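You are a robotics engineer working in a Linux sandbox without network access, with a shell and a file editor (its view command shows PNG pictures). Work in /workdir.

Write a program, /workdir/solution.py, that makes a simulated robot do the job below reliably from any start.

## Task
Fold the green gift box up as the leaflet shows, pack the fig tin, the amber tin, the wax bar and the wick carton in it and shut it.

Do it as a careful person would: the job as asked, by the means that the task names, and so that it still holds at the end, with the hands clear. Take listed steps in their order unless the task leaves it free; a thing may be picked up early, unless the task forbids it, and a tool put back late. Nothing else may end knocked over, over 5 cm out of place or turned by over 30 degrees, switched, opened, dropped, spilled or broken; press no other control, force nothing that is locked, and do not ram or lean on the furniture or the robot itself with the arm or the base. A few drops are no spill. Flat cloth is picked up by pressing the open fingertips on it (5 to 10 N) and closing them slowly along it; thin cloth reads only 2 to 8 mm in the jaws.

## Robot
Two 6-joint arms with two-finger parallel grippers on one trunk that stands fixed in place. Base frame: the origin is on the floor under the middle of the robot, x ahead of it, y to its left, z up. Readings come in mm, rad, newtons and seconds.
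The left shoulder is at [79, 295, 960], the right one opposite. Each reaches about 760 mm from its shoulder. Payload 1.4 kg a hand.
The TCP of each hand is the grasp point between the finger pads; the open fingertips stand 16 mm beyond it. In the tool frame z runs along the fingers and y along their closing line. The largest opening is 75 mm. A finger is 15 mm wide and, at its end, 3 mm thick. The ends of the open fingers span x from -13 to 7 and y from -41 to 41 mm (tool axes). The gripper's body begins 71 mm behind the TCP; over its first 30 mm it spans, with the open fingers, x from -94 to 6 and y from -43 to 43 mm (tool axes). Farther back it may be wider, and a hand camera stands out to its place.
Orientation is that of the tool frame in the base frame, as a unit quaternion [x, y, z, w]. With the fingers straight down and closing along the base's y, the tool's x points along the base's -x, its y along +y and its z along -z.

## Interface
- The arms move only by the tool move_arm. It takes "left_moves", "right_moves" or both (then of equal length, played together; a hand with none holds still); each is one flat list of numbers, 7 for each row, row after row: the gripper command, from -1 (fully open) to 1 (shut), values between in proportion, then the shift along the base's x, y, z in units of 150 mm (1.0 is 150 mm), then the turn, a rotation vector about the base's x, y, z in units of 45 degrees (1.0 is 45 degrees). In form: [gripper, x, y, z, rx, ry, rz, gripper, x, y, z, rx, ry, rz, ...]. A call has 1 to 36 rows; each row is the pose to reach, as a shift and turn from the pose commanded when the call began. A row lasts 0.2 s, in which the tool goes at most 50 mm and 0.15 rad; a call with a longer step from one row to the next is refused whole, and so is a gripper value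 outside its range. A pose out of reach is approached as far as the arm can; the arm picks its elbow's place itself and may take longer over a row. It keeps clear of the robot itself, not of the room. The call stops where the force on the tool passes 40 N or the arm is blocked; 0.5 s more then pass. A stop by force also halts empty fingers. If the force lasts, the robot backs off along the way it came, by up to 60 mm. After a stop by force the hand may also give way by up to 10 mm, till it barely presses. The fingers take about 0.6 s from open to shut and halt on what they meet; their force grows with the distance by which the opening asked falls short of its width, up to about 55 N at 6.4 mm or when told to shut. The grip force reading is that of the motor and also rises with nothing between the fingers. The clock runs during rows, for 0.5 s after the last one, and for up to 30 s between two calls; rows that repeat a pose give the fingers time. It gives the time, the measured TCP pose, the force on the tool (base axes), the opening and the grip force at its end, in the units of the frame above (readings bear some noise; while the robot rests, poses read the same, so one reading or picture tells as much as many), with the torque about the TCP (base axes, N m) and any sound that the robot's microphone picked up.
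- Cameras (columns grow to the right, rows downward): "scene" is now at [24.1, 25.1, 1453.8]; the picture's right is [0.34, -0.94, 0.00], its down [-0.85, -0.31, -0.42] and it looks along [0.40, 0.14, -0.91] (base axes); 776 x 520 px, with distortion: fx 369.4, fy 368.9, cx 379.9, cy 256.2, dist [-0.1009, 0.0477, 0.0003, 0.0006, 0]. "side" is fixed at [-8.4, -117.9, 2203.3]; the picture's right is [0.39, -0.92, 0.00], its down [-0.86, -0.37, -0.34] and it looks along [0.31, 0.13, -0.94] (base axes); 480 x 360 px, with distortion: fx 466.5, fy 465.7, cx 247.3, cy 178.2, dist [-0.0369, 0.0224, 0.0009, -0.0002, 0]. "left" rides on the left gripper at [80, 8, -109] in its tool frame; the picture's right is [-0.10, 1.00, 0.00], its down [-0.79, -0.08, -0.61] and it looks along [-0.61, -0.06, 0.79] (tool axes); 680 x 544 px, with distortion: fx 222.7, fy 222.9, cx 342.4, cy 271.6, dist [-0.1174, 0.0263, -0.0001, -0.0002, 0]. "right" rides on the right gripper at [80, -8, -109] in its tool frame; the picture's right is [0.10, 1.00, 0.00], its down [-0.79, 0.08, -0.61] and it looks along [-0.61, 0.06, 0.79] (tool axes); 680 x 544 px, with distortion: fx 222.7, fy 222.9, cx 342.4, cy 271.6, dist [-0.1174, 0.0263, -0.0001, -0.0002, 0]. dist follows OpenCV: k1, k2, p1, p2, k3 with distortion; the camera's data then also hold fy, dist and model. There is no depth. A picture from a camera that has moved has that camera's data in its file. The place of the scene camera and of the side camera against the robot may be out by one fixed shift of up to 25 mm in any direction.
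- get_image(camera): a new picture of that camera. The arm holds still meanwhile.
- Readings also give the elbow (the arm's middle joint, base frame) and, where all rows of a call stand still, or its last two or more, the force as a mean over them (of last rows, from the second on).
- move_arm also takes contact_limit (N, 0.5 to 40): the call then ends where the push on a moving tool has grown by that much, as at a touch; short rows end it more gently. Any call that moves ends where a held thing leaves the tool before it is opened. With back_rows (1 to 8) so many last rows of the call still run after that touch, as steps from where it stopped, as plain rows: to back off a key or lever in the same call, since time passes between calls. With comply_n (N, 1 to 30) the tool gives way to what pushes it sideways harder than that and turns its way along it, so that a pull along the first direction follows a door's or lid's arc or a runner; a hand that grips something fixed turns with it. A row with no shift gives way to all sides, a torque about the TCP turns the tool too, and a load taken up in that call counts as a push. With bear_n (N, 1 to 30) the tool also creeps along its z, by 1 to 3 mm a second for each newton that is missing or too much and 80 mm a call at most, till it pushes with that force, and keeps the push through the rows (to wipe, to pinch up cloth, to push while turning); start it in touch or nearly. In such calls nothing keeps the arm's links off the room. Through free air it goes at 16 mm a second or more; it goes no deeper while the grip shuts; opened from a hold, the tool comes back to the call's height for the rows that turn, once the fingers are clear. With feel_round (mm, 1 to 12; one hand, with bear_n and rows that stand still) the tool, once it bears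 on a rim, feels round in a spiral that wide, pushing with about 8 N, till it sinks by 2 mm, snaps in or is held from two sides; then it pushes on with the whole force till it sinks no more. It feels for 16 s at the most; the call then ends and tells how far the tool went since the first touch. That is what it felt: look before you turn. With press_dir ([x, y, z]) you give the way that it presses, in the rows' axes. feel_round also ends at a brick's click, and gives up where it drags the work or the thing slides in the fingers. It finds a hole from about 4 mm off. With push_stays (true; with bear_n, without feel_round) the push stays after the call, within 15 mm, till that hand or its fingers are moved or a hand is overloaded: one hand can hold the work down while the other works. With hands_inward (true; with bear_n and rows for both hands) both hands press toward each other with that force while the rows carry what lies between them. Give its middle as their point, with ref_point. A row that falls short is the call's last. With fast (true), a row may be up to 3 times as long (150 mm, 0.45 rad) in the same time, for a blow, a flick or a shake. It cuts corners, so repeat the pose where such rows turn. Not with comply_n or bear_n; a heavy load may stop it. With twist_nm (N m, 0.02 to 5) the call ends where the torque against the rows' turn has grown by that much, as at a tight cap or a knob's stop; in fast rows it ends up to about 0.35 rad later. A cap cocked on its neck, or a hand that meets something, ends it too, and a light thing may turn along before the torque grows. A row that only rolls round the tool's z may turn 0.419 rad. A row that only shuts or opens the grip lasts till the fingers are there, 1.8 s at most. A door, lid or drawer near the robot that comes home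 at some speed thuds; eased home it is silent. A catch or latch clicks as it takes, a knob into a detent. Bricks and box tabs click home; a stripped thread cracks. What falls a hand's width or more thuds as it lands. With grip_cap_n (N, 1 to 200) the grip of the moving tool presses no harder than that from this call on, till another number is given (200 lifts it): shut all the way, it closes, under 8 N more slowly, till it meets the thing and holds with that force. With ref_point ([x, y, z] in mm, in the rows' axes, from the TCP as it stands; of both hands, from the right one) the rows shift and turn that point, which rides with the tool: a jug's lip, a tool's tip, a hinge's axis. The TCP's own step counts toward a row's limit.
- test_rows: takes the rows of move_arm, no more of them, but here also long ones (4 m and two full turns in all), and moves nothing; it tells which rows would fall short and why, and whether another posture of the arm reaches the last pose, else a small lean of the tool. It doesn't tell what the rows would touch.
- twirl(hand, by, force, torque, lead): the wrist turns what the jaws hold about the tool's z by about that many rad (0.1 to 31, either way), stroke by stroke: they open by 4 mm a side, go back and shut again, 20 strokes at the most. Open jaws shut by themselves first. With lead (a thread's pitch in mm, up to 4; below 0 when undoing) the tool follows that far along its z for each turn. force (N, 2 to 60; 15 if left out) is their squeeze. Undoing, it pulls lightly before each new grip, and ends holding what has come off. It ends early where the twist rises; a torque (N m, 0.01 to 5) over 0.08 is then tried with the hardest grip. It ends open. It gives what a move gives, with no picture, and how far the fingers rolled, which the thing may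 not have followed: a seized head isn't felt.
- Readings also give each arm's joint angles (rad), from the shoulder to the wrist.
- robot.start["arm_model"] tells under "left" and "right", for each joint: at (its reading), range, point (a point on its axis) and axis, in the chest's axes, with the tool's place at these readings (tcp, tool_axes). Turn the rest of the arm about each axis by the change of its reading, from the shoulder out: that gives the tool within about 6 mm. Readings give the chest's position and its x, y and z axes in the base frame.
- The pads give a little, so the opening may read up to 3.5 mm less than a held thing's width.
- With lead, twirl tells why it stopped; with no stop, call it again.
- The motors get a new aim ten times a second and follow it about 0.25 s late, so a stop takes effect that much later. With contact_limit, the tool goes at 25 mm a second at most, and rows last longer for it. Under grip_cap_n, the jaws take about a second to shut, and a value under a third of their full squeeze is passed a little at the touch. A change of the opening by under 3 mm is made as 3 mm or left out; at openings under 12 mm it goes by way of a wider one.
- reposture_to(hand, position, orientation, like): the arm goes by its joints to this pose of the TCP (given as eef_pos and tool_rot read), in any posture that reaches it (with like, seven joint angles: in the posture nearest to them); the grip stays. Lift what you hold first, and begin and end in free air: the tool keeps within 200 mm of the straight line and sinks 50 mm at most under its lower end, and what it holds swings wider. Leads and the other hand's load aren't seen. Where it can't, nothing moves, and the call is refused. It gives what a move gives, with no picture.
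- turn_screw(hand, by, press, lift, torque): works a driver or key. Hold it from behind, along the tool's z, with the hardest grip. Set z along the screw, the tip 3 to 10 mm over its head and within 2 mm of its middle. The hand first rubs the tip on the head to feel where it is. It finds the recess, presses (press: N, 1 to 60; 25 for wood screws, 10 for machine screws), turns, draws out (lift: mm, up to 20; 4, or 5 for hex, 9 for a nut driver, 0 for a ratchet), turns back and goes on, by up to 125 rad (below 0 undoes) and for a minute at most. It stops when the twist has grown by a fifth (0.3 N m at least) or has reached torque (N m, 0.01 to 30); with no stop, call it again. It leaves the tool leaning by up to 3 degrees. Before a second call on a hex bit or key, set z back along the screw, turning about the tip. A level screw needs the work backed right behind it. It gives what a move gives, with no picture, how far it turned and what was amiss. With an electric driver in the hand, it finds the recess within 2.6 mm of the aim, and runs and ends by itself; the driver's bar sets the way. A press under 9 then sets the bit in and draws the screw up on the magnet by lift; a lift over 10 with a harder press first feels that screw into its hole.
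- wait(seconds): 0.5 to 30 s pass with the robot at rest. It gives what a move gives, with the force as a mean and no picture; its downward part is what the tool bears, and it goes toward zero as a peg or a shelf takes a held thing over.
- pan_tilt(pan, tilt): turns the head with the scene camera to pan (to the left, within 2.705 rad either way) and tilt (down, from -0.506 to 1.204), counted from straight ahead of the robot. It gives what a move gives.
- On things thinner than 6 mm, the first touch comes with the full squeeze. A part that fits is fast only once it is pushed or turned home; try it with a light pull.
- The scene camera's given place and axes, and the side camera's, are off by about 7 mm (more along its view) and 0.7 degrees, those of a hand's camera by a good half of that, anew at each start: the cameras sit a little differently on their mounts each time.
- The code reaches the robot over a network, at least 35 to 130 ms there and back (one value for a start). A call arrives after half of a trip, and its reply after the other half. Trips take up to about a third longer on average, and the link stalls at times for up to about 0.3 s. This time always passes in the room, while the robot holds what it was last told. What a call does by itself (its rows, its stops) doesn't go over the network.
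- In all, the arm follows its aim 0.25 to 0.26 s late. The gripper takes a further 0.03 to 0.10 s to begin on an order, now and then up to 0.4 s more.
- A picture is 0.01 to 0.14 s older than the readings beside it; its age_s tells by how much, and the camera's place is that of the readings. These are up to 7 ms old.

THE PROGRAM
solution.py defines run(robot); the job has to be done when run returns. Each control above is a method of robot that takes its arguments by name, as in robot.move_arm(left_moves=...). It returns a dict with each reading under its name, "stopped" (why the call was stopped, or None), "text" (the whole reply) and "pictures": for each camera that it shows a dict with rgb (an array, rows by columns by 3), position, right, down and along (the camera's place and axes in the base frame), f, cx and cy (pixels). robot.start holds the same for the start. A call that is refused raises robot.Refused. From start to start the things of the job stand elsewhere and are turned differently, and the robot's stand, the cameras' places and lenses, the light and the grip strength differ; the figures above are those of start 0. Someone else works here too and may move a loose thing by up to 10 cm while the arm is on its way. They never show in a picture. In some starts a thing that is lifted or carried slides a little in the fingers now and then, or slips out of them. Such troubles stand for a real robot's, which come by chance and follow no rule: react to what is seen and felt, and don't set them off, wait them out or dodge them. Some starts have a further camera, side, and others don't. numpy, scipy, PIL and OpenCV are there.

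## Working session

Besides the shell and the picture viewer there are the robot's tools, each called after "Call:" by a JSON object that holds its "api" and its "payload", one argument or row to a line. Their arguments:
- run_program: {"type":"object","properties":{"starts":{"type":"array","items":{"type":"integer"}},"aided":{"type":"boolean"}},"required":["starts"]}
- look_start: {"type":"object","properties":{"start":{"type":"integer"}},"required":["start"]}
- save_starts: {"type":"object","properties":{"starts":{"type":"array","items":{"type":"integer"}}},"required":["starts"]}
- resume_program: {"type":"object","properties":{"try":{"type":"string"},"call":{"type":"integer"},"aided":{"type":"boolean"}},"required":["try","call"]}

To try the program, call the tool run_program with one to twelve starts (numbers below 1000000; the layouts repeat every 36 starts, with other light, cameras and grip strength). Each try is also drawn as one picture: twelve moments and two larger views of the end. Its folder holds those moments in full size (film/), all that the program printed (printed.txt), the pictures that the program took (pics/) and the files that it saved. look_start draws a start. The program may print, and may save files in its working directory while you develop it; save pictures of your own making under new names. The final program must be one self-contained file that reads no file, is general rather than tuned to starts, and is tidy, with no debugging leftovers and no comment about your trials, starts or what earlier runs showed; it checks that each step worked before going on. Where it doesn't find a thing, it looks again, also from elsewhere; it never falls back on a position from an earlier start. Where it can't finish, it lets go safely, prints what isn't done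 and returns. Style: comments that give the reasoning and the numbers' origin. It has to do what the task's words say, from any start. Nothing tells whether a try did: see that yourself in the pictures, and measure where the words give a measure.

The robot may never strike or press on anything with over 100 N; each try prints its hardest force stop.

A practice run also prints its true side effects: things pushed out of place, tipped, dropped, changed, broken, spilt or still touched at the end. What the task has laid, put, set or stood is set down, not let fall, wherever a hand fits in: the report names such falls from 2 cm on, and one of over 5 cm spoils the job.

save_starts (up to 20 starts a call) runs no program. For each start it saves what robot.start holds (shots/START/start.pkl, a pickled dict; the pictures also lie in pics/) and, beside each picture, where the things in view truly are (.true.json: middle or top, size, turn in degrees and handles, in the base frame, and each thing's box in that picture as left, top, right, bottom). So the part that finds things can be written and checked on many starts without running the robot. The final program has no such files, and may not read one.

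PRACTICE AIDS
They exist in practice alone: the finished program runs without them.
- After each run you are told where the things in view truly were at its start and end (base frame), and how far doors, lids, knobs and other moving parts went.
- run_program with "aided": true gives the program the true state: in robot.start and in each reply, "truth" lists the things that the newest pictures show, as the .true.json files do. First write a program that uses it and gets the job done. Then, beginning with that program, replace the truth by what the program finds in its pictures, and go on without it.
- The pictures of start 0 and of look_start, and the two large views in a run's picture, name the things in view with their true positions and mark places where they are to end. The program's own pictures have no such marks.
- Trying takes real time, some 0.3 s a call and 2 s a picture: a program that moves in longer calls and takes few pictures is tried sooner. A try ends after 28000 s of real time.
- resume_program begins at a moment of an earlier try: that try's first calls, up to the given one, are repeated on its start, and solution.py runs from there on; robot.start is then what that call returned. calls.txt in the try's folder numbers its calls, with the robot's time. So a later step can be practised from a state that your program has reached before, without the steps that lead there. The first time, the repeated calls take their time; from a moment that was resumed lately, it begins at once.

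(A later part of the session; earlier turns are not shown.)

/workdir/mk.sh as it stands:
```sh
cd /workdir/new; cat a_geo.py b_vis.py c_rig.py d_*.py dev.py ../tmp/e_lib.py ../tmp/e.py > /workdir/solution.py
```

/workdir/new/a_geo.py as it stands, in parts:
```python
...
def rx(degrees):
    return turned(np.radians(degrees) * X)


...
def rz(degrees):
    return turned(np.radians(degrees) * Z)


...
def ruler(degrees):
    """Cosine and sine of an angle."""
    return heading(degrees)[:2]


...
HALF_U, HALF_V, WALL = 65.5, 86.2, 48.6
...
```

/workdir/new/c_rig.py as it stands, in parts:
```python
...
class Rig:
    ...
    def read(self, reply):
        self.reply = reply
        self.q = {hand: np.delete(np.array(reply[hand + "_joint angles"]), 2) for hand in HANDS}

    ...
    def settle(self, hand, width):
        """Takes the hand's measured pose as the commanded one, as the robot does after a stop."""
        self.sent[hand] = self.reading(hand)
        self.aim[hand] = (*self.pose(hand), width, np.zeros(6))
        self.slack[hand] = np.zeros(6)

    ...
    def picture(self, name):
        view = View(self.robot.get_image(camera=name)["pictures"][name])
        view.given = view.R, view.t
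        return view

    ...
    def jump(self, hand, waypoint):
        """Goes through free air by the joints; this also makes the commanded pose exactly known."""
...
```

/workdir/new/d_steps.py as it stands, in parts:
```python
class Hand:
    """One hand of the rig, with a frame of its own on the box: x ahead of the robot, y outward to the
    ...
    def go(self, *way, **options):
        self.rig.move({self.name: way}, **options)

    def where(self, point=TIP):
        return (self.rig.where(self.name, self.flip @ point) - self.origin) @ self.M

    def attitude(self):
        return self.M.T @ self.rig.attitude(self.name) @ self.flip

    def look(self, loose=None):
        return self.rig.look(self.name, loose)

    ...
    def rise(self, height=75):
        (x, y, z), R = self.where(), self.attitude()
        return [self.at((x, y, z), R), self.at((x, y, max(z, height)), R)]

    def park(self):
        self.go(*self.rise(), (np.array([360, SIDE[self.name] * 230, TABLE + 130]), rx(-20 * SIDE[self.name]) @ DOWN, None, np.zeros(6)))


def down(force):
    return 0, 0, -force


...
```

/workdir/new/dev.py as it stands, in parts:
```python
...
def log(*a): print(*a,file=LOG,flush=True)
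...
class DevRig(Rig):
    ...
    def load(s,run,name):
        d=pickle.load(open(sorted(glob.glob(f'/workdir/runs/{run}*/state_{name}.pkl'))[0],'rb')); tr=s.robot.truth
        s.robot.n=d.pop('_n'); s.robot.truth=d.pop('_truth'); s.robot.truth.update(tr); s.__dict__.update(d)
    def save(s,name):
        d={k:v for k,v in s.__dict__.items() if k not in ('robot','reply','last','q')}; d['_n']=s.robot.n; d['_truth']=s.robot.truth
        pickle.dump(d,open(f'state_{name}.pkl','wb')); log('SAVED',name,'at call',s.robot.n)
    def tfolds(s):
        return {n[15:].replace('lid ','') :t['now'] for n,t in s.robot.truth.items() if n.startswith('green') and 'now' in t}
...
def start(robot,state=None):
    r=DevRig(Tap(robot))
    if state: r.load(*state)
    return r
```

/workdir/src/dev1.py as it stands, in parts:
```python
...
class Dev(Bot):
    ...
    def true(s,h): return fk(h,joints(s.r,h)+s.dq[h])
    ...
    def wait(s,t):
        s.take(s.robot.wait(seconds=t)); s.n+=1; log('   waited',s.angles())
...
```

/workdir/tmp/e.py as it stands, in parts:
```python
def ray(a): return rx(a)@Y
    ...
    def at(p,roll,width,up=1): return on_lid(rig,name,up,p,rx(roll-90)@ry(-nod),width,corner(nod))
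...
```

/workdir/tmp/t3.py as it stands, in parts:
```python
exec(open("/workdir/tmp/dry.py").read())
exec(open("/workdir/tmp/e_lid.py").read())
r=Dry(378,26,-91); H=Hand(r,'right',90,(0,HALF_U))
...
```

```bash
cd /workdir; cat tmp/e_lib.py; echo ------; cat tmp/e_lid.py; echo ------; sed -n '/^def clamp/,$p' tmp/e.py
```

```text
def best_over(r,h,x,y,yaws,tilt):
    def sc(yaw):
        p,R=over(r,x,y,7,yaw,None,tilt)[:2]; return min(leeway(h,p,R)/.4,room(p,R)/30)
    return max(yaws,key=sc)
def tpark(r,h,*a):
    for k in range(3):
        try: return tpark1(r,h,*a)
        except Blocked: Hand(r,h).grip(60); Hand(r,h).go(*Hand(r,h).rise(),grip_cap_n=200); r.picture(h)
def tpark1(r,h,name,x,y,tilt=20,yaw2=None):
    t=r.robot.truth[name]; H=Hand(r,h); c=np.array(t['centre'][:2])-[14,0]; w=t['size'][1]
    yaw=best_over(r,h,*c,range(-120,121,15) if 'tin' in name else [t['yaw'],t['yaw']+180],tilt)
    if yaw2 is None: yaw2=best_over(r,h,x,y,range(-90,91,15),tilt)
    o=lambda x,y,z,yaw,w=None:over(r,x,y,z,yaw,w,tilt)
    H.go(*H.rise(),o(*c,60,yaw,min(75,w+24))); H.go(o(*c,7,yaw),step=15); H.grip(0); H.go(o(*c,7,yaw),rest=5,grip_cap_n=12,note='grip')
    H.go(o(*c,70,yaw),o(x,y,70,yaw2)); H.go(o(x,y,6,yaw2),step=10); H.grip(w+20); H.go(o(x,y,6,yaw2),o(x,y,6,yaw2),o(x,y,70,yaw2),grip_cap_n=200)
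------
def ray(a): return rx(a)@Y
def slide(rig,h,x,y,yaw):
    start=rig.x[BOX][[0,1,5]]; way=[]
    for f in np.linspace(0,1,5)[1:]:
        rig.x[BOX][[0,1,5]]=start+f*(np.array([x,y,np.radians(yaw)])-start); way.append(h.at((0,-3,22),rx(0)))
    h.go(*way,step=15,turn=.08,rest=3); rig.unsure(3,2)
LID_FOLDS={'left wing':((82.1,78,0),-90),'right wing':((-82.1,78,0),90),'flap':((-10,123.2,0),0)}
def on_lid(rig,name,up,p,attitude,width,point,push=(0,0,0)):
    place,turn=LID_FOLDS[name]
    wall=up*rig.folds['back wall']; L=rx(wall+up*rig.folds['lid']); C=L@rz(turn)
    return Hand(rig,'right',90,(0,HALF_U)).at(CARD/2*Z+WALL*ray(wall)+L@place+C@p,C@attitude,width,point,C@push)
def bend(rig,name,nod,peak=115,low=1,r0=40):
    hand=Hand(rig,'right')
    def at(p,roll,width,up=1): return on_lid(rig,name,up,p,rx(roll-90)@ry(-nod),width,corner(nod))
    def pinch(s): return at(17*ray(s),s,0,np.interp(s,(r0,peak),(1,low)))
    hand.go(at((0,58,12),r0,40)); hand.look({'back wall':4,'lid':3,name:3})
    hand.go(at((0,17,0),r0,40),step=20); hand.grip(0); hand.go(pinch(r0),rest=3)
    hand.go(*(pinch(s) for s in (65,85,peak)),rest=3)
    hand.go(pinch(85),pinch(60)); hand.grip(30); hand.go(pinch(60),pinch(60),at(65*ray(60),60,30))
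    hand.look({'back wall':6,'lid':3,name:25})
def flatten(rig,name,nod,flip=1):
    hand=Hand(rig,'right')
    def squeeze(y,z,push=18,up=0,lift=0,inward=0):
        w=np.hypot(y+47,z)
        return on_lid(rig,name,up,(0,-47,lift),rx(np.degrees(np.arctan2(z,y+47)))@ry(-nod)@rz(90-90*flip),w,corner(flip*nod,-flip*w/2),(0,-inward,-push))
    hand.go(squeeze(28,0,0,.5,90)); hand.look({'back wall':6,'lid':3,name:5})
    hand.go(squeeze(28,0,0,1,0),squeeze(28,0,0,.5),squeeze(28,0,0,.1),step=15)
    hand.go(squeeze(28,2,0),squeeze(28,2),step=6)
    for *p,f in ((17,10,0),(8,22,2),(-4,27,4),(-17,22,5),(-23,13,5),(-23,3,3),(-23,-2,2)):
        hand.go(squeeze(*p,inward=f),step=5,turn=.07,rest=1)
    hand.go(squeeze(-22,13),squeeze(-15,22),squeeze(-2,27),squeeze(10,15),squeeze(10,0,0,.3,10),squeeze(10,0,0,.5,70),step=15); hand.look({'back wall':12,'lid':3,name:20})
def shut(rig):
    hand,holder=Hand(rig,'right',90,(0,HALF_U)),Hand(rig,'left',90,(0,HALF_U))
    R=rx(-42); face=(1.5,-4.5,6); tip=(1.5,-3,16)
    def arc(angle,radius,point,normal=0,centre=0): return hand.at(centre*Z+radius*ray(angle),R,0,point,rx(angle)@(0,0,normal))
    def block(back,width,push=0): return holder.at((0,-3.8,44.5)+back*ray(55),rx(-35),width,push=down(push))
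    holder.go(*holder.rise(),block(50,30)); holder.look({'back wall':5})
    holder.go(block(0,30),step=12); holder.go(block(0,12),rest=3); holder.go(block(0,12,8))
    e=rig.folds['back wall']
    hand.go(*hand.rise(130),hand.at((0,215,130),R,0),hand.at((0,210,max(10,172*ruler(e)[1]-25)),R,0),arc(e-5,172,face))
    hand.go(*(arc(a,172,face) for a in np.arange(e,50,8)),step=15)
    hand.go(*(arc(a,150,tip,1) for a in (58,66,74,82,90)),step=15,rest=2)
    for a in (105,120,135,145,153,160,166,172,178):
        hand.go(arc(a,98,tip,1.5,50.5),step=10,rest=2)
        if a in(135,160): rig.picture('left')
        if a==166: rig.save('tucked'); holder.go(block(0,12),block(30,12),block(80,12),step=10); holder.park()
    for f in (5,10,20): hand.go(arc(180,98,tip,f,50.5),rest=3)
    hand.go(arc(175,98,tip,0,50.5),arc(165,98,tip,0,50.5),rest=3); hand.go(*hand.rise(140)); hand.park()
def run(robot):
    r=start(robot,('061','f')); r.cheat=True; r.quiet=False
    for name,*how in (('right wing',-20,-1),('flap',15)):
        flatten(r,name,*how)
    r.save('creased'); shut(r)
    r.picture('scene'); log(r.tfolds())
------
def clamp(rig):
    hand=Hand(rig,'left',90,(0,HALF_U)); R=rx(0)
    hand.go(*hand.rise(),hand.at((0,-3,80),R,36)); hand.look()
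    hand.go(hand.at((0,-3,22),R),step=15); hand.grip(0); hand.go(hand.at((0,-3,22),R),rest=3)
    return hand
def unclamp(h):
    h.grip(24); h.go(h.at((0,-3,22),rx(0)),rest=3); h.go(h.at((0,-3,58),rx(0)),h.at((0,40,80),rx(-15)),step=20); h.park()
def shut(rig):
    r=rig; hand=Hand(rig,'right',90,(0,HALF_U))
    def tell():
        t=r.tfolds(); log('     ',[t.get(n) for n in ('back wall','lid','flap','left wing','right wing','front wall','inner wall')], r.reply.get('heard'))
    def lift(angle,radius,depth,tilt,width=72,force=0): return hand.at(radius*ray(angle),rx(tilt),width,(1.5,width/2,16-depth),force*ray(angle+90))
    def press(phi,a,tilt,w,force=0.7):
        nod=np.interp(phi,(110,150),(0,18))
        return hand.at(49.3*Z+a*ray(phi)+1.2*ray(phi-90),rx(tilt)@ry(-nod),w,corner(nod,w/2),force*ray(phi+90))
    holder=clamp(rig); e=rig.folds['back wall']
    hand.go(*hand.rise(130),hand.at((0,215,130),rx(-42),72),lift(e-6,200,14,-42),lift(e-6,172,14,-42))
    hand.go(*(lift(a,172,14,-42) for a in np.arange(e,50,8)),step=15)
    hand.go(*(lift(a,d,0,t,75,1) for a,d,t in ((58,150,-45),(66,138,-50),(74,126,-55),(82,116,-58),(90,114,-58))),step=15,rest=2)
    hand.go(press(98,65,-58,75),press(102,62,-56,60),step=8,rest=3); tell(); r.picture('right')
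    unclamp(holder); rig.save('held'); r.quiet=False
    hand.go(*(press(a,62,a-158,60) for a in (115,130,145)),step=8); r.picture('right')
    for a,w in ((152,54),(158,50),(164,50),(169,50)): hand.go(press(a,62,a-158,w),step=6,rest=2)
    rig.picture('right'); rig.save('tucked')
    hand.go(press(170,62,8,64),press(172,62,-15,64,2),step=6,rest=2)
    for a in (175,178,180,182): hand.go(press(a,62,-15,64,3),rest=3); tell()
    r.picture('scene')
    for f in (10,25): hand.go(press(182,62,-15,64,f),rest=4); tell()
    hand.go(press(182,62,5,64,25),rest=4); tell()
    r.picture('right')
    hand.go(press(175,62,-15,64),press(165,62,-15,64),rest=3); tell()
def run(robot):
    r=start(robot,('062','creased')); r.cheat=True; r.quiet=True; r.robot.n=320; r.settle('right',56); r.jump('right',r.at((200,0,140),rx(0))); r.picture('scene'); shut(r)
```

```bash
cd /workdir; python3 - <<'E'
import json
d=json.load(open('shots/13/pics/000_scene.true.json')) if __import__('os').path.exists('shots/13/pics/000_scene.true.json') else None
import glob
f=glob.glob('shots/13/**/*scene*true.json',recursive=True)[0]
d=json.load(open(f))
for t in (d['things'] if isinstance(d,dict) else d):
    if 'lid' in t['name'] or 'flap' in t['name'] or t['name']=='green gift box' or 'inner' in t['name']: print(t)
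print([k for k in d] if isinstance(d,dict) else '')
E
cp tmp/e.py tmp/e_070.py
python3 - <<'E'
s=open('/workdir/tmp/e_lid.py').read()
s=s[:s.index('def shut')]
s+='''
def shut(rig):
    r=rig
    def tell():
        t=r.tfolds(); log('     ',[t.get(n) for n in ('back wall','lid','flap','left wing','right wing','front wall','inner wall')], r.reply.get('heard'))
    hand,holder=Hand(rig,'right',90,(0,HALF_U)),Hand(rig,'left',90,(0,HALF_U))
    R=rx(-42); face=(1.5,-4.5,6); tip=(1.5,-3,16)
    def arc(angle,radius,point,normal=0,centre=0): return hand.at(centre*Z+radius*ray(angle),R,0,point,rx(angle)@(0,0,normal))
    def block(back,width,push=0): return holder.at((0,-3.8,44.5)+back*ray(55),rx(-35),width,push=down(push))
    holder.go(*holder.rise(),block(50,30)); holder.look({'back wall':5})
    holder.go(block(0,30),step=12); holder.go(block(0,12),rest=3); holder.go(block(0,12,8))
    e=rig.folds['back wall']
    hand.go(*hand.rise(130),hand.at((0,215,130),R,0),hand.at((0,210,max(10,172*ruler(e)[1]-25)),R,0),arc(e-5,172,face))
    hand.go(*(arc(a,172,face) for a in np.arange(e,50,8)),step=15)
    hand.go(*(arc(a,150,tip,1) for a in (58,66,74,82,90)),step=15,rest=2); r.quiet=False
    for a in (105,120,135,145,153,160,166,172,178):
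        hand.go(arc(a,98,tip,1.5,50.5),step=10,rest=2)
        if a in(135,160): rig.picture('left')
        if a==166: rig.save('tucked'); holder.go(block(0,12),block(0,18),block(0,18),block(30,18),block(80,18),step=10); holder.park()
    for f in (5,10,20): hand.go(arc(180,98,tip,f,50.5),rest=3); tell()
    rig.save('pressed')
    hand.go(arc(175,98,tip,0,50.5),arc(165,98,tip,0,50.5),rest=3); tell()
def run(robot):
    r=start(robot,('062','creased')); r.cheat=True; r.quiet=True; r.robot.n=320; r.settle('right',56); r.jump('right',r.at((200,0,140),rx(0))); r.picture('scene'); shut(r)
'''
open('/workdir/tmp/e.py','w').write(s)
E
sh mk.sh; grep -n "" runs/062*/log.txt | tail -32 | cut -c1-170
```

```text
{'name': 'green gift box', 'centre': [398.0, -27.0, 741.0], 'size': [172.0, 131.0, 2.0], 'yaw': -88.0, 'tilt': 0, 'foot_top_z': [740.0, 742.0], 'box': [353, 213, 439, 270]}
{'name': 'green gift box inner wall', 'centre': [254.0, -33.0, 741.0], 'handles': [[239.0, -33.0, 741.0]], 'moves': 'turns', 'axis': [-0.04, 1.0, 0.0], 'pivot': [278.0, -32.0, 741.0], 'now': -0.0, 'shut_open': [90.0, 0.0], 'box': [354, 295, 439, 320]}
['time_s', 'things']
25:332  r [204 -6 98] is [203 -8 94] F [1 1 -2] w56.4 g0  f=97 BOX[383 23 741 -89 0]
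26:   look 333 right  328/402 moved [0.5 0.5 0.3] box [372 24] -88.4 off [-10.8 0.6 -1.0] 0.6 bw=22~1(21) l=-2~1(-0) f=99~1(97)
27:SAVED creased at call 333
28:334  l [-90 0 85] is [-90 2 82] F [-2 -2 2] w31.5 g0  
29:   look 335 left  237/346 moved [-0.6 2.8 1.2] box [372 23] -88.4 off [-10.9 0.3 -1.0] 0.6 bw=21~0(21)
30:336  l [-62 0 44] is [-62 -3 42] F [-1 -1 1] w31.5 g0  
31:337  l [-62 0 44] is [-62 -3 42] F [-1 0 2] w12.5 g6  
32:338  l [-62 0 44] is [-62 -3 40] F [-0 -3 9] w12.5 g5  
33:339  r [228 -0 36] is [227 -5 31] F [2 3 -2] w0.0 g44  
34:340  r [184 -0 111] is [184 -1 107] F [1 -1 -2] w0.0 g45  l=2
35:341  r [68 0 148] is [67 -3 147] F [2 -4 1] w0.0 g44  bw=84 l=7
36:342  r [42 -0 143] is [42 -4 141] F [3 -4 0] w0.0 g44  bw=90 l=12 BOX[383 23 743 -89 1]
37:    STOP 343 row 5 (left hand): the held thing left the tool; the comman
38:344  r [19 0 133] is [16 -1 134] F [4 -5 0] w0.0 g45  l=24 BOX[383 23 751 -89 8]
39:345  r [-2 -0 118] is [-3 -1 118] F [3 -4 2] w0.0 g44  l=42
40:347  r [-13 0 105] is [-13 -2 105] F [3 -2 3] w0.0 g44  l=54
41:348  r [-20 0 93] is [-18 -1 94] F [4 -4 2] w0.0 g45  l=64
42:349  r [-24 0 82] is [-23 -2 83] F [3 -2 4] w0.0 g44  f=106 l=72
43:351  r [-27 -0 72] is [-25 -1 72] F [2 -1 3] w0.0 g45  f=108 l=81
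44:SAVED tucked at call 351
45:    STOP 352 row 9 (left hand): the held thing left the tool; the comman
46:353  l [-108 -0 110] is [-109 -1 109] F [1 0 -1] w10.8 g0  bw=86 f=97 l=74 BOX[379 65 741 -89 0]
47:354  l [-201 -8 116] is [-204 -10 117] F [0 2 -2] w10.8 g0  
48:355  r [-29 0 62] is [-31 -2 64] F [0 1 3] w0.0 g45  l=82
49:356  r [-30 0 52] is [-32 -1 52] F [1 -2 3] w0.0 g44  bw=88 l=93
50:357  r [-30 0 48] is [-32 -2 49] F [0 -0 7] w0.0 g44  l=95
51:358  r [-30 0 48] is [-32 -2 47] F [-0 2 10] w0.0 g45  bw=90 f=100 l=93
52:359  r [-30 0 48] is [-33 -5 45] F [-0 2 18] w0.0 g44  
53:360  r [-27 0 74] is [-27 -4 78] F [-0 -1 -2] w0.0 g44  bw=85 f=97 l=70 BOX[377 67 741 -89 0]
54:361  r [-27 -4 140] is [-25 -6 139] F [1 -1 -2] w0.0 g44  bw=68 l=56 lbe=88 BOX[377 72 741 -88 0]
55:362  r [247 -20 116] is [250 -21 117] F [-1 3 0] w0.0 g44  bw=52
56:{'right side': 91.5, 'right front ear': 89.6, 'left side': 89.7, 'left front ear': 89.6, 'right back ear': 89.9, 'front wall': 89.4, 'left back ear': 88.5, 'wall top':
```

Call:
{"api": "resume_program", "payload": {
  "try": "062_start13",
  "call": 320,
  "aided": true
}}

```text
start 13: the program ran to its end; ended at 661 s after 27 calls; force stops 0; side effects: none; picture: runs/071_start13/film.png
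truly, at the start (base frame, mm): green gift box middle [398.0, -27.0, 741.0], turned -88.0 degrees; fig tin middle [269.0, -210.0, 749.0], turned -6.0 degrees; green gift box inside top [400.0, -27.0, 742.0], turned -88.0 degrees; amber tin middle [400.0, -235.0, 749.0], turned 120.0 degrees; wax bar middle [327.0, 194.0, 749.0], turned -88.0 degrees; wick carton middle [246.0, 240.0, 749.0], turned -96.0 degrees; green gift box right side middle [403.0, -138.0, 741.0], turned to -0.0 degrees (shut 90.0, open 0.0); green gift box right front ear middle [311.0, -141.0, 741.0], turned to -0.0 degrees (shut 90.0, open 0.0); green gift box left side middle [394.0, 83.0, 741.0], turned to -0.0 degrees (shut 90.0, open 0.0); green gift box left front ear middle [302.0, 80.0, 741.0], turned to -0.0 degrees (shut 90.0, open 0.0); green gift box right back ear middle [492.0, -134.0, 741.0], turned to 0.0 degrees (shut 90.0, open 0.0); green gift box front wall middle [308.0, -31.0, 741.0], turned to -0.0 degrees (shut 90.0, open 0.0); green gift box left back ear middle [483.0, 87.0, 741.0], turned to 0.0 degrees (shut 90.0, open 0.0); green gift box wall top middle [281.0, -32.0, 741.0], turned to -0.0 degrees (shut 90.0, open 0.0); green gift box inner wall middle [254.0, -33.0, 741.0], turned to -0.0 degrees (shut 90.0, open 0.0); green gift box back wall middle [488.0, -24.0, 741.0], turned to -0.0 degrees (shut 90.0, open 0.0)
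truly, at the end (base frame, mm): green gift box middle [372.0, 223.0, 741.0], turned -179.0 degrees; fig tin middle [578.0, -306.0, 749.0], turned -156.0 degrees; green gift box inside top [372.0, 222.0, 742.0], turned -179.0 degrees; amber tin middle [639.0, -252.0, 749.0], turned 136.0 degrees; wax bar middle [344.0, 374.0, 749.0], turned 90.0 degrees; wick carton middle [284.0, 451.0, 749.0], turned -106.0 degrees; green gift box lid middle [376.0, 75.0, 814.0], turned to -0.2 degrees (shut 90.0, open 0.0); green gift box lid flap middle [377.0, 41.0, 870.0], turned to 85.9 degrees (shut 90.0, open 0.0); green gift box left lid wing middle [457.0, 87.0, 830.0], turned to 95.2 degrees (shut 90.0, open 0.0); green gift box right lid wing middle [296.0, 83.0, 830.0], turned to 96.7 degrees (shut 90.0, open 0.0); green gift box wall top middle [371.0, 286.0, 790.0], turned to 93.3 degrees (shut 90.0, open 0.0); green gift box inner wall middle [371.0, 283.0, 766.0], turned to 85.8 degrees (shut 90.0, open 0.0); green gift box back wall middle [375.0, 139.0, 757.0], turned to 41.5 degrees (shut 90.0, open 0.0); green gift box front wall middle [371.0, 289.0, 766.0], turned to 89.4 degrees (shut 90.0, open 0.0); green gift box right front ear middle [314.0, 285.0, 765.0], turned to 89.6 degrees (shut 90.0, open 0.0); green gift box right side middle [287.0, 221.0, 766.0], turned to 91.4 degrees (shut 90.0, open 0.0)
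truly, parts that move: green gift box right side turns from 90 (shut) to 0 (open) degrees: -0 at the start, -0 to 91.5 on the way, 91.4 at the end; green gift box right front ear turns from 90 (shut) to 0 (open) degrees: -0 at the start, -0 to 90.1 on the way, 89.6 at the end; green gift box left side turns from 90 (shut) to 0 (open) degrees: -0 at the start, -0 to 89.8 on the way, 89.7 at the end; green gift box left front ear turns from 90 (shut) to 0 (open) degrees: -0 at the start, -0 to -0 on the way, -0 at the end; green gift box right back ear turns from 90 (shut) to 0 (open) degrees: 0 at the start, 0 to 119.9 on the way, 90.7 at the end; green gift box front wall turns from 90 (shut) to 0 (open) degrees: -0 at the start, -0 to 90.5 on the way, 89.4 at the end; green gift box left back ear turns from 90 (shut) to 0 (open) degrees: 0 at the start, 0 to 119.9 on the way, 90.5 at the end; green gift box wall top turns from 90 (shut) to 0 (open) degrees: -0 at the start, -0 to 95.2 on the way, 93.3 at the end
```

```bash
cd /workdir; ./L 0 180
```

```text
   look 324 left  242/346 moved [-0.2 2.1 1.1] box [372 23] -88.4 off [-10.9 -0.6 -1.1] 0.6 bw=21~0(21)
331  r [42 -0 143] is [42 -3 144] F [2 -4 1] w0.0 g45  bw=48 f=84 iw=84 l=2 wt=95 BOX[379 30 789 -89 42]
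332  r [19 -0 133] is [19 -2 133] F [4 -4 1] w0.0 g44  bw=74 BOX[378 32 786 -89 42]
333  r [-2 -0 118] is [4 -2 124] F [6 -3 5] w0.0 g44  bw=90 BOX[378 35 785 -89 42]
335  r [-13 -0 105] is [-7 -1 126] F [10 -5 10] w0.0 g44  iw=86 lbe=98 rbe=98 BOX[379 40 787 -88 45]
336  r [-20 -0 93] is [-16 -1 128] F [13 -5 14] w0.0 g44  lbe=113 rbe=113 BOX[379 44 789 -88 48]
337  r [-24 -0 82] is [-19 -0 127] F [15 -6 17] w0.0 g44  lbe=115 rbe=115 BOX[380 47 790 -88 48]
339  r [-27 -0 72] is [-24 0 128] F [16 -4 21] w0.0 g45  l=-1 lbe=120 rbe=120 BOX[380 49 791 -88 51]
SAVED tucked at call 339
340  l [-108 0 110] is [-125 -1 98] F [-4 1 -2] w18.2 g2  l=3 lbe=108 rbe=108 wt=93 BOX[382 108 773 -89 17]
341  l [-201 -8 116] is [-201 -10 114] F [0 -1 -2] w18.1 g0  bw=53 f=86 l=1 lbe=91 rbe=91 BOX[374 179 741 -85 0]
342  r [-29 -0 62] is [-27 0 57] F [1 1 2] w0.0 g44  bw=49 BOX[373 193 741 -85 0]
343  r [-30 -0 52] is [-27 -1 45] F [1 -0 2] w0.0 g44  bw=43 BOX[372 207 741 -86 0]
344  r [-30 -0 48] is [-21 -8 30] F [-0 0 2] w0.0 g45  bw=39 BOX[372 217 741 -87 0]
      [39.4, -0.2, 86.1, 95.2, 96.7, 89.4, 85.8] None
345  r [-30 -0 48] is [-10 -18 10] F [0 -0 1] w0.0 g44  l=-0 BOX[372 223 741 -89 0]
      [39.3, -0.3, 86.0, 95.2, 96.7, 89.4, 85.8] None
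346  r [-30 -0 48] is [-4 -24 0] F [1 0 10] w0.0 g45  
      [39.3, -0.3, 86.0, 95.2, 96.7, 89.4, 85.8] None
SAVED pressed at call 346
347  r [-27 -0 74] is [-25 -1 70] F [-1 0 -2] w0.0 g44  bw=42
      [41.5, -0.2, 85.9, 95.2, 96.7, 89.4, 85.8] None
```

```bash
cd /workdir; ls tmp/*.png | head -50; ls runs | tail -5; ls runs/001*/pics | head; ls -la start0/pics
```

```text
tmp/a.png
tmp/b.png
tmp/mont0.png
tmp/mont1.png
tmp/mont2.png
067_start13
068_start13
069_start13
070_start13
071_start13
total 1936
drwxr-xr-x 2 agent agent   4096 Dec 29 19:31 .
drwxr-xr-x 3 agent agent   4096 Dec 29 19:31 ..
-rw-r--r-- 1 agent agent    275 Jan  1  1970 000_left.json
-rw-r--r-- 1 agent agent 499363 Jan  1  1970 000_left.png
-rw-r--r-- 1 agent agent    278 Jan  1  1970 000_right.json
-rw-r--r-- 1 agent agent 535810 Jan  1  1970 000_right.png
-rw-r--r-- 1 agent agent    271 Jan  1  1970 000_scene.json
-rw-r--r-- 1 agent agent 606169 Jan  1  1970 000_scene.png
-rw-r--r-- 1 agent agent    274 Jan  1  1970 000_side.json
-rw-r--r-- 1 agent agent 312832 Jan  1  1970 000_side.pngls: cannot access 'runs/001*/pics': No such file or directory
```

```bash
cd /workdir; python3 - <<'E'
import cv2,numpy as np
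im=cv2.imread('shots/13/pics/000_scene.png'); print(im.shape)
cv2.imwrite('tmp/a.png',im)
E
ls shots/13/pics; ls runs | head -30 | tr '\n' ' '
```

```text
(520, 776, 3)
000_left.json
000_left.png
000_left.true.json
000_right.json
000_right.png
000_right.true.json
000_scene.json
000_scene.png
000_scene.true.json
000_side.json
000_side.png
000_side.true.json
003_start3 004_start13 005_start13 006_start13 007_start13 008_start13 009_start13 010_start13 011_start13 012_start13 013_start13 014_start13 015_start13 016_start13 017_start13 018_start13 019_start13 020_start13 021_start13 022_start13 023_start13 024_start13 025_start13 026_start13 027_start13 028_start13 029_start13 030_start13 031_start13 032_start13 
```

View /workdir/tmp/a.png

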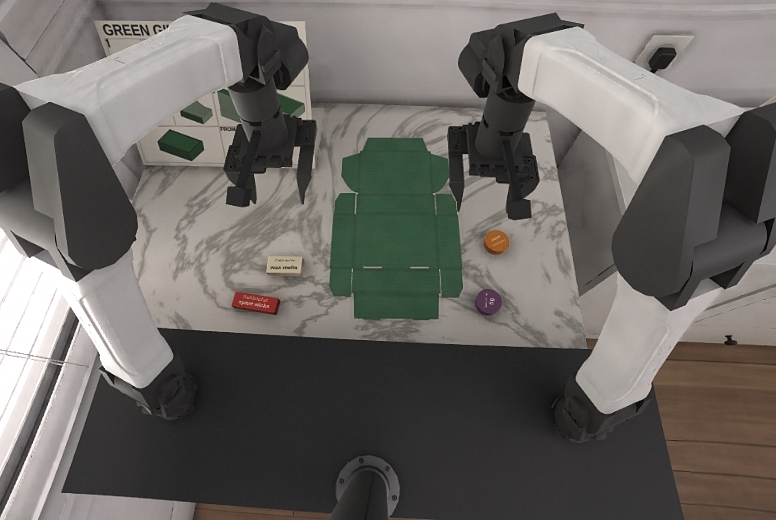

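```bash
cd /workdir; for r in 003 004 005 006; do ls runs/${r}*/pics/*.png | wc -l; ls runs/${r}*/pics/*.png | head -12 | xargs -n1 basename | tr '\n' ' '; done; cat tmp/m.py
```

```text
14
000_left.png 000_right.png 000_scene.png 000_side.png 002_left.png 004_left.png 007_left.png 009_left.png 013_right.png 015_right.png 017_right.png 019_right.png 18
000_left.png 000_right.png 000_scene.png 000_side.png 003_left.png 004_right.png 006_left.png 008_right.png 010_left.png 011_right.png 013_left.png 014_right.png 19
000_left.png 000_right.png 000_scene.png 000_side.png 004_left.png 005_right.png 012_right.png 014_right.png 016_right.png 019_right.png 021_right.png 023_right.png 52
000_left.png 000_right.png 000_scene.png 000_side.png 004_left.png 005_right.png 011_left.png 012_right.png 017_left.png 018_right.png 021_left.png 022_right.png import sys,cv2,numpy as np,glob
# usage: m.py run cols scale names...   (hand pictures are turned upright)
run=sorted(glob.glob(f'/workdir/runs/{sys.argv[1]}*'))[-1]; cols=int(sys.argv[2]); sc=float(sys.argv[3]); names=sys.argv[4:]
fs=sorted(glob.glob(run+'/pics/*.png'))
if names and names[0].startswith('last'): fs=fs[-int(names[0][4:]):]
elif names: fs=[f for n in names for f in fs if n in f.split('/')[-1]]
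else: fs=[f for f in fs if '/000_' not in f]
ims=[]
for f in fs:
    im=cv2.imread(f)
    if 'left' in f or 'right' in f: im=im[::-1,::-1]
    elif 'scene' in f: im=im[:,48:728]
    im=np.clip(im*min(2.0,150/np.percentile(im,75)),0,255).astype(np.uint8)
    im=cv2.resize(im,(int(680*sc),int(544*sc)),interpolation=cv2.INTER_AREA if sc<1 else cv2.INTER_CUBIC)
    cv2.putText(im,f.split('/')[-1][:-4],(4,18),0,0.6,(0,255,255),2); ims.append(im)
while len(ims)%cols: ims.append(ims[0]*0)
cv2.imwrite('/workdir/tmp/a.png',np.vstack([np.hstack(ims[i:i+cols]) for i in range(0,len(ims),cols)]))
```

```bash
cd /workdir; python3 tmp/m.py 003 3 0.5 left
```

```text
(no output)
```

View /workdir/tmp/a.png

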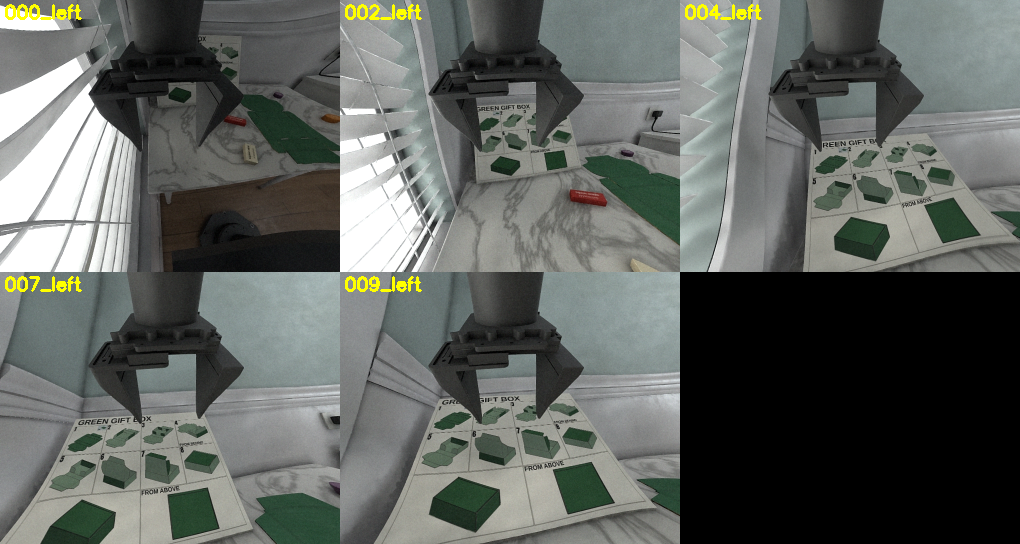

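```bash
cd /workdir; cp tmp/e.py tmp/e_071.py
python3 - <<'E'
s=open('/workdir/tmp/e_lid.py').read()
s=s[:s.index('def shut')]
s+='''
def run(robot):
    r=start(robot,('062','tucked')); r.cheat=True; r.quiet=False; r.robot.n=356
    r.x[30:32]=(368,65.3); r.settle('right',0); r.settle('left',11)
    def tell(n=''):
        r.picture('scene'); t=r.tfolds(); log('     ',n,r.reply['t'],[t.get(n) for n in ('back wall','lid','flap','left wing','right wing','front wall','inner wall')], r.reply.get('heard'))
    hand=Hand(r,'right'); tip=(1.5,0,16); R=rz(90)@rx(20)
    R=hand.attitude()
    def at(u,z,f=(0,0,0)): return hand.at((u,0,z),R,0,tip,f)
    log(hand.where()); tell()
    hand.go(at(-40,50),at(-52,49),at(-52,47,(0,0,-3)),step=5,rest=3); tell('front')
    for f in (8,20,30): hand.go(at(-52,45,(0,0,-f)),rest=3); tell(f)
    hand.go(at(-52,50),at(-45,60),at(-45,68),step=5,rest=3); tell('up')
    hand.go(at(-45,49),at(-45,47,(0,0,-3)),step=5,rest=3); tell('down')
    for k in range(4): r.read(r.robot.wait(seconds=30))
    tell('held')
    hand.go(at(-45,50),at(-45,60),at(-45,68),step=5,rest=3); tell('up')
    hand.go(at(-45,150),step=15,rest=3); tell('off')
    for k in range(2): r.read(r.robot.wait(seconds=30)); tell('later')
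'''
open('/workdir/tmp/e.py','w').write(s)
E
sh mk.sh
```

```text
(no output)
```

Call:
{"api": "resume_program", "payload": {
  "try": "062_start13",
  "call": 356,
  "aided": true
}}

```text
start 13: the program ran to its end; ended at 878 s after 26 calls; force stops 0; side effects: none; picture: runs/072_start13/film.png
truly, at the start (base frame, mm): green gift box middle [398.0, -27.0, 741.0], turned -88.0 degrees; fig tin middle [269.0, -210.0, 749.0], turned -6.0 degrees; green gift box inside top [400.0, -27.0, 742.0], turned -88.0 degrees; amber tin middle [400.0, -235.0, 749.0], turned 120.0 degrees; wax bar middle [327.0, 194.0, 749.0], turned -88.0 degrees; wick carton middle [246.0, 240.0, 749.0], turned -96.0 degrees; green gift box right side middle [403.0, -138.0, 741.0], turned to -0.0 degrees (shut 90.0, open 0.0); green gift box right front ear middle [311.0, -141.0, 741.0], turned to -0.0 degrees (shut 90.0, open 0.0); green gift box left side middle [394.0, 83.0, 741.0], turned to -0.0 degrees (shut 90.0, open 0.0); green gift box left front ear middle [302.0, 80.0, 741.0], turned to -0.0 degrees (shut 90.0, open 0.0); green gift box right back ear middle [492.0, -134.0, 741.0], turned to 0.0 degrees (shut 90.0, open 0.0); green gift box front wall middle [308.0, -31.0, 741.0], turned to -0.0 degrees (shut 90.0, open 0.0); green gift box left back ear middle [483.0, 87.0, 741.0], turned to 0.0 degrees (shut 90.0, open 0.0); green gift box wall top middle [281.0, -32.0, 741.0], turned to -0.0 degrees (shut 90.0, open 0.0); green gift box inner wall middle [254.0, -33.0, 741.0], turned to -0.0 degrees (shut 90.0, open 0.0); green gift box back wall middle [488.0, -24.0, 741.0], turned to -0.0 degrees (shut 90.0, open 0.0)
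truly, at the end (base frame, mm): green gift box middle [419.0, 212.0, 741.0], turned 180.0 degrees; fig tin middle [578.0, -306.0, 749.0], turned -156.0 degrees; green gift box inside top [419.0, 210.0, 742.0], turned 180.0 degrees; amber tin middle [639.0, -252.0, 749.0], turned 136.0 degrees; wax bar middle [344.0, 374.0, 749.0], turned 90.0 degrees; wick carton middle [284.0, 451.0, 749.0], turned -106.0 degrees; green gift box lid flap middle [418.0, 136.0, 896.0], turned to 97.7 degrees (shut 90.0, open 0.0); green gift box lid middle [418.0, 114.0, 838.0], turned to 44.9 degrees (shut 90.0, open 0.0); green gift box right lid wing middle [338.0, 133.0, 841.0], turned to 96.2 degrees (shut 90.0, open 0.0); green gift box wall top middle [419.0, 275.0, 790.0], turned to 89.9 degrees (shut 90.0, open 0.0); green gift box inner wall middle [419.0, 271.0, 766.0], turned to 89.3 degrees (shut 90.0, open 0.0); green gift box front wall middle [419.0, 277.0, 766.0], turned to 89.4 degrees (shut 90.0, open 0.0); green gift box right side middle [333.0, 212.0, 766.0], turned to 91.5 degrees (shut 90.0, open 0.0); green gift box right back ear middle [359.0, 149.0, 765.0], turned to 89.1 degrees (shut 90.0, open 0.0); green gift box back wall middle [418.0, 129.0, 759.0], turned to 46.7 degrees (shut 90.0, open 0.0); green gift box left side middle [505.0, 211.0, 766.0], turned to 89.2 degrees (shut 90.0, open 0.0)
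truly, parts that move: green gift box right side turns from 90 (shut) to 0 (open) degrees: -0 at the start, -0 to 91.5 on the way, 91.5 at the end; green gift box right front ear turns from 90 (shut) to 0 (open) degrees: -0 at the start, -0 to -0 on the way, -0 at the end; green gift box left side turns from 90 (shut) to 0 (open) degrees: -0 at the start, -0 to 89.2 on the way, 89.2 at the end; green gift box left front ear turns from 90 (shut) to 0 (open) degrees: -0 at the start, -0 to -0 on the way, -0 at the end; green gift box right back ear turns from 90 (shut) to 0 (open) degrees: 0 at the start, 0 to 89.1 on the way, 89.1 at the end; green gift box front wall turns from 90 (shut) to 0 (open) degrees: -0 at the start, -0 to 89.4 on the way, 89.4 at the end; green gift box left back ear turns from 90 (shut) to 0 (open) degrees: 0 at the start, 0 to 0 on the way, 0 at the end; green gift box wall top turns from 90 (shut) to 0 (open) degrees: -0 at the start, -0 to 89.9 on the way, 89.9 at the end
```

```bash
cd /workdir; ./L 0 180
```

```text
[5 1 62]
       675.3 [43.6, 44.7, 97.9, 95.3, 96.2, 89.4, 89.3] None
358  r [-52 -0 47] is [-42 -9 27] F [-0 1 2] w0.0 g45  bw=47 f=98 l=45 rbe=89 BOX[419 212 741 -90 0]
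      front 679.3 [46.7, 44.9, 97.7, 95.3, 96.2, 89.4, 89.3] None
360  r [-52 -0 45] is [-32 -18 5] F [1 -0 4] w0.0 g44  
      8 680.8 [46.7, 44.9, 97.7, 95.3, 96.2, 89.4, 89.3] None
362  r [-52 -0 45] is [-31 -21 1] F [-0 2 13] w0.0 g45  
      20 682.4 [46.7, 44.9, 97.7, 95.3, 96.2, 89.4, 89.3] None
364  r [-52 -0 45] is [-29 -25 -3] F [1 1 22] w0.0 g44  
      30 684.0 [46.7, 44.9, 97.7, 95.3, 96.2, 89.4, 89.3] None
366  r [-45 -0 68] is [-40 -4 57] F [-1 0 -2] w0.0 g44  
      up 687.2 [46.7, 44.9, 97.7, 95.3, 96.2, 89.4, 89.3] None
368  r [-45 -0 47] is [-34 -9 26] F [1 -3 2] w0.0 g44  
      down 689.5 [46.7, 44.9, 97.7, 95.3, 96.2, 89.4, 89.3] None
      held 811.7 [46.7, 44.9, 97.7, 95.3, 96.2, 89.4, 89.3] None
375  r [-45 -0 68] is [-41 -1 58] F [-1 1 -3] w0.0 g44  
      up 814.0 [46.7, 44.9, 97.7, 95.3, 96.2, 89.4, 89.3] None
377  r [-45 -0 150] is [-41 -2 139] F [0 -0 -2] w0.0 g44  
      off 816.4 [46.7, 44.9, 97.7, 95.3, 96.2, 89.4, 89.3] None
      later 847.0 [46.7, 44.9, 97.7, 95.3, 96.2, 89.4, 89.3] None
      later 877.6 [46.7, 44.9, 97.7, 95.3, 96.2, 89.4, 89.3] None
```

```bash
cd /workdir; for r in 068 069; do echo == $r; sed -n '/^def shut/,$p' runs/${r}*/solution.py | cut -c1-190; cut -c1-130 runs/${r}*/log.txt | tail -24; done
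```

```text
== 068
def shut(rig):
    r=rig; hand=Hand(rig,'right',90,(0,HALF_U))
    def tell():
        t=r.tfolds(); log('     ',[t.get(n) for n in ('back wall','lid','flap','left wing','right wing','front wall','inner wall')], r.reply.get('heard'))
    def lift(angle,radius,depth,width=55,force=0): return hand.at(radius*ray(angle),rx(-42),width,(1.5,width/2,16-depth),force*ray(angle+90))
    def press(phi,a,tilt,w,force=0): return hand.at(49.3*Z+a*ray(phi)+1.2*ray(phi-90),rx(tilt),w,(1.5,w/2,16),force*ray(phi+90))
    def block(back,width): return holder.at((0,-4.5,45.5)+back*ray(55),rx(-35),width)
    holder=clamp(rig); e=rig.folds['back wall']
    hand.go(*hand.rise(130),hand.at((0,215,130),rx(-42),55),lift(e-6,200,14),lift(e-6,172,14))
    hand.go(*(lift(a,172,14) for a in np.arange(e,50,8)),step=15)
    hand.go(*(lift(a,150,0,55,1) for a in (58,66,74,82,90)),step=15,rest=2)
    hand.go(press(98,101,-42,50),press(101,97,-42,26),press(103,95,-42,26),step=8,rest=3); tell()
    unclamp(holder); rig.save('held'); r.quiet=False
    hand.go(press(115,95,-30,26),press(132,95,-15,26),step=8)
    hand.go(press(138,97,-30,12),press(143,99,-42,0),step=8)
    holder.go(block(60,26)); holder.go(block(0,26),step=12); holder.go(block(0,15),rest=2)
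    for a in (153,160,166,171): hand.go(press(a,100,-42,0,1),step=8,rest=2)
    rig.picture('left'); rig.save('tucked')
    holder.go(block(20,15),block(70,15),step=8); holder.park()
    for a in (174,176,178,179,180,181,182): hand.go(press(a,110,-42,0,1),rest=3); tell()
    r.picture('scene')
    for f in (10,25): hand.go(press(182,110,-42,0,f),rest=4); tell()
    r.picture('right')
    hand.go(press(175,110,-42,0),press(165,110,-42,0),rest=3); tell()
def run(robot):
    r=start(robot,('062','creased')); r.cheat=True; r.quiet=True; r.robot.n=320; r.settle('right',56); r.jump('right',r.at((200,0,140),rx(0))); r.picture('scene'); shut(r)
SAVED tucked at call 343
344  l [-101 -0 103] is [-103 -0 99] F [1 -0 -3] w15.0 g0  l=46 BOX[380 236 782 -88 39]
345  l [-201 -8 116] is [-199 -10 113] F [0 0 -1] w15.0 g0  
346  r [-44 -0 62] is [-52 3 82] F [3 -1 6] w2.5 g58  BOX[380 252 782 -88 39]
      [38.8, 45.4, 172.0, 95.3, 96.7, 89.4, 90.2] None
347  r [-44 -0 58] is [-54 3 81] F [3 0 6] w2.5 g58  l=45 BOX[379 255 783 -88 39]
      [38.8, 44.6, 172.0, 95.3, 96.7, 89.4, 90.2] None
348  r [-44 0 54] is [-54 3 81] F [3 0 8] w2.5 g58  
      [38.8, 44.2, 172.0, 95.3, 96.7, 89.4, 90.2] None
349  r [-44 -0 52] is [-54 3 79] F [4 -2 8] w2.5 g58  
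      [38.8, 44.0, 172.0, 95.3, 96.7, 89.4, 90.2] None
350  r [-44 0 50] is [-56 3 78] F [3 1 8] w2.5 g58  l=43 BOX[379 260 783 -87 39]
      [38.8, 42.9, 172.0, 95.3, 96.7, 89.4, 90.2] None
351  r [-45 0 49] is [-56 3 77] F [3 1 9] w2.5 g58  
      [38.8, 42.6, 172.0, 95.3, 96.7, 89.4, 90.2] None
352  r [-44 -0 47] is [-56 3 77] F [3 0 9] w2.5 g58  
      [38.8, 42.3, 172.0, 95.3, 96.7, 89.4, 90.2] None
354  r [-44 -0 47] is [-47 0 52] F [2 1 9] w4.9 g58  l=28 BOX[377 269 783 -87 39]
      [38.8, 27.6, 172.0, 95.3, 96.7, 89.4, 90.2] None
    STOP 355 row 4 (right hand): the held thing left the tool; the comma
356  r [-44 -0 47] is [-21 -15 -1] F [-2 3 14] w0.0 g44  bw=41 f=104 l=19 lbe=89 rbe=89 BOX[384 287 751 -93 9]
      [40.8, 18.7, 104.3, 95.2, 96.7, 89.4, 90.2] None
358  r [-40 0 79] is [-34 -4 69] F [-1 1 -2] w0.0 g43  
      [40.8, 18.7, 104.3, 95.2, 96.7, 89.4, 90.2] None
== 069
def shut(rig):
    r=rig; hand=Hand(rig,'right',90,(0,HALF_U))
    def tell():
        t=r.tfolds(); log('     ',[t.get(n) for n in ('back wall','lid','flap','left wing','right wing','front wall','inner wall')], r.reply.get('heard'))
    def lift(angle,radius,depth,width=55,force=0): return hand.at(radius*ray(angle),rx(-42),width,(1.5,width/2,16-depth),force*ray(angle+90))
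    def press(phi,a,tilt,w,force=0): return hand.at(49.3*Z+a*ray(phi)+1.2*ray(phi-90),rx(tilt),w,(1.5,w/2,16),force*ray(phi+90))
    def block(back,width): return holder.at((0,-4.5,45.5)+back*ray(55),rx(-35),width)
    holder=clamp(rig); e=rig.folds['back wall']
    hand.go(*hand.rise(130),hand.at((0,215,130),rx(-42),55),lift(e-6,200,14),lift(e-6,172,14))
    hand.go(*(lift(a,172,14) for a in np.arange(e,50,8)),step=15)
    hand.go(*(lift(a,150,0,55,1) for a in (58,66,74,82,90)),step=15,rest=2)
    hand.go(press(98,101,-42,50),press(101,97,-42,26),press(103,95,-42,26),step=8,rest=3); tell()
    unclamp(holder); rig.save('held'); r.quiet=False
    hand.go(press(115,95,-30,26),press(132,95,-15,26),step=8)
    hand.go(press(137,95,-28,32),press(145,95,-50,32),step=8,rest=2); hand.go(press(147,98,-48,0),step=5,rest=3)
    holder.go(block(60,26)); holder.go(block(0,26),step=12); holder.go(block(0,15),rest=2)
    for a in (153,160,166,171): hand.go(press(a,100,-45,0,1),step=8,rest=2)
    rig.picture('left'); rig.save('tucked')
    holder.go(block(20,15),block(70,15),step=8); holder.park()
    for a in (174,176,178,179,180,181,182): hand.go(press(a,110,-42,0,1),rest=3); tell()
    r.picture('scene')
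    for f in (10,25): hand.go(press(182,110,-42,0,f),rest=4); tell()
    r.picture('right')
    hand.go(press(175,110,-42,0),press(165,110,-42,0),rest=3); tell()
def run(robot):
    r=start(robot,('062','creased')); r.cheat=True; r.quiet=True; r.robot.n=320; r.settle('right',56); r.jump('right',r.at((200,0,140),rx(0))); r.picture('scene'); shut(r)
343  r [-33 0 66] is [-34 0 84] F [5 -1 9] w0.0 g39  
SAVED tucked at call 344
345  l [-101 -0 103] is [-102 1 99] F [1 -0 -2] w14.8 g0  f=80 l=74 BOX[384 55 741 -88 0]
346  l [-200 -8 116] is [-199 -10 113] F [2 1 -1] w14.8 g0  
347  r [-44 0 62] is [-44 -0 64] F [3 -3 2] w0.0 g40  f=65 l=81 BOX[383 61 741 -88 0]
      [90.5, 80.6, 64.6, 95.3, 96.7, 89.4, 90.3] None
348  r [-44 -0 58] is [-45 -0 64] F [3 -2 3] w0.0 g40  f=62
      [90.5, 81.2, 62.4, 95.3, 96.7, 89.4, 90.3] None
349  r [-44 0 54] is [-46 0 61] F [2 -1 4] w0.0 g39  f=54 l=83
      [90.5, 83.1, 54.4, 95.3, 96.7, 89.4, 90.3] None
350  r [-44 -0 52] is [-45 -0 60] F [2 -1 5] w0.0 g39  f=52
      [90.5, 83.5, 52.0, 95.3, 96.7, 89.4, 90.3] None
351  r [-45 -0 50] is [-46 -1 59] F [2 -0 5] w0.0 g40  f=47
      [90.5, 84.4, 46.7, 95.3, 96.7, 89.4, 90.3] None
352  r [-45 -0 49] is [-46 0 59] F [3 -0 6] w0.0 g40  f=44 l=85
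      [90.5, 84.8, 43.9, 95.3, 96.7, 89.4, 90.3] None
353  r [-44 -0 47] is [-47 0 58] F [2 0 6] w0.0 g40  f=41
      [90.5, 85.2, 40.9, 95.3, 96.7, 89.4, 90.3] None
355  r [-44 -0 47] is [-47 -1 52] F [2 -1 12] w0.0 g39  f=6 l=88
      [90.3, 88.2, 6.1, 95.3, 96.7, 89.4, 90.3] None
356  r [-44 -0 47] is [-42 -5 41] F [2 -0 24] w0.0 g40  bw=88 f=-71 l=96
      [87.8, 96.0, -70.6, 95.4, 96.7, 89.3, 90.3] None
358  r [-40 0 79] is [-41 -1 80] F [-0 -0 -2] w0.0 g39  bw=85 f=-9 l=73 BOX[383 65 741 -87 0]
      [85.4, 73.4, -9.3, 95.3, 96.6, 89.4, 90.3] None
```

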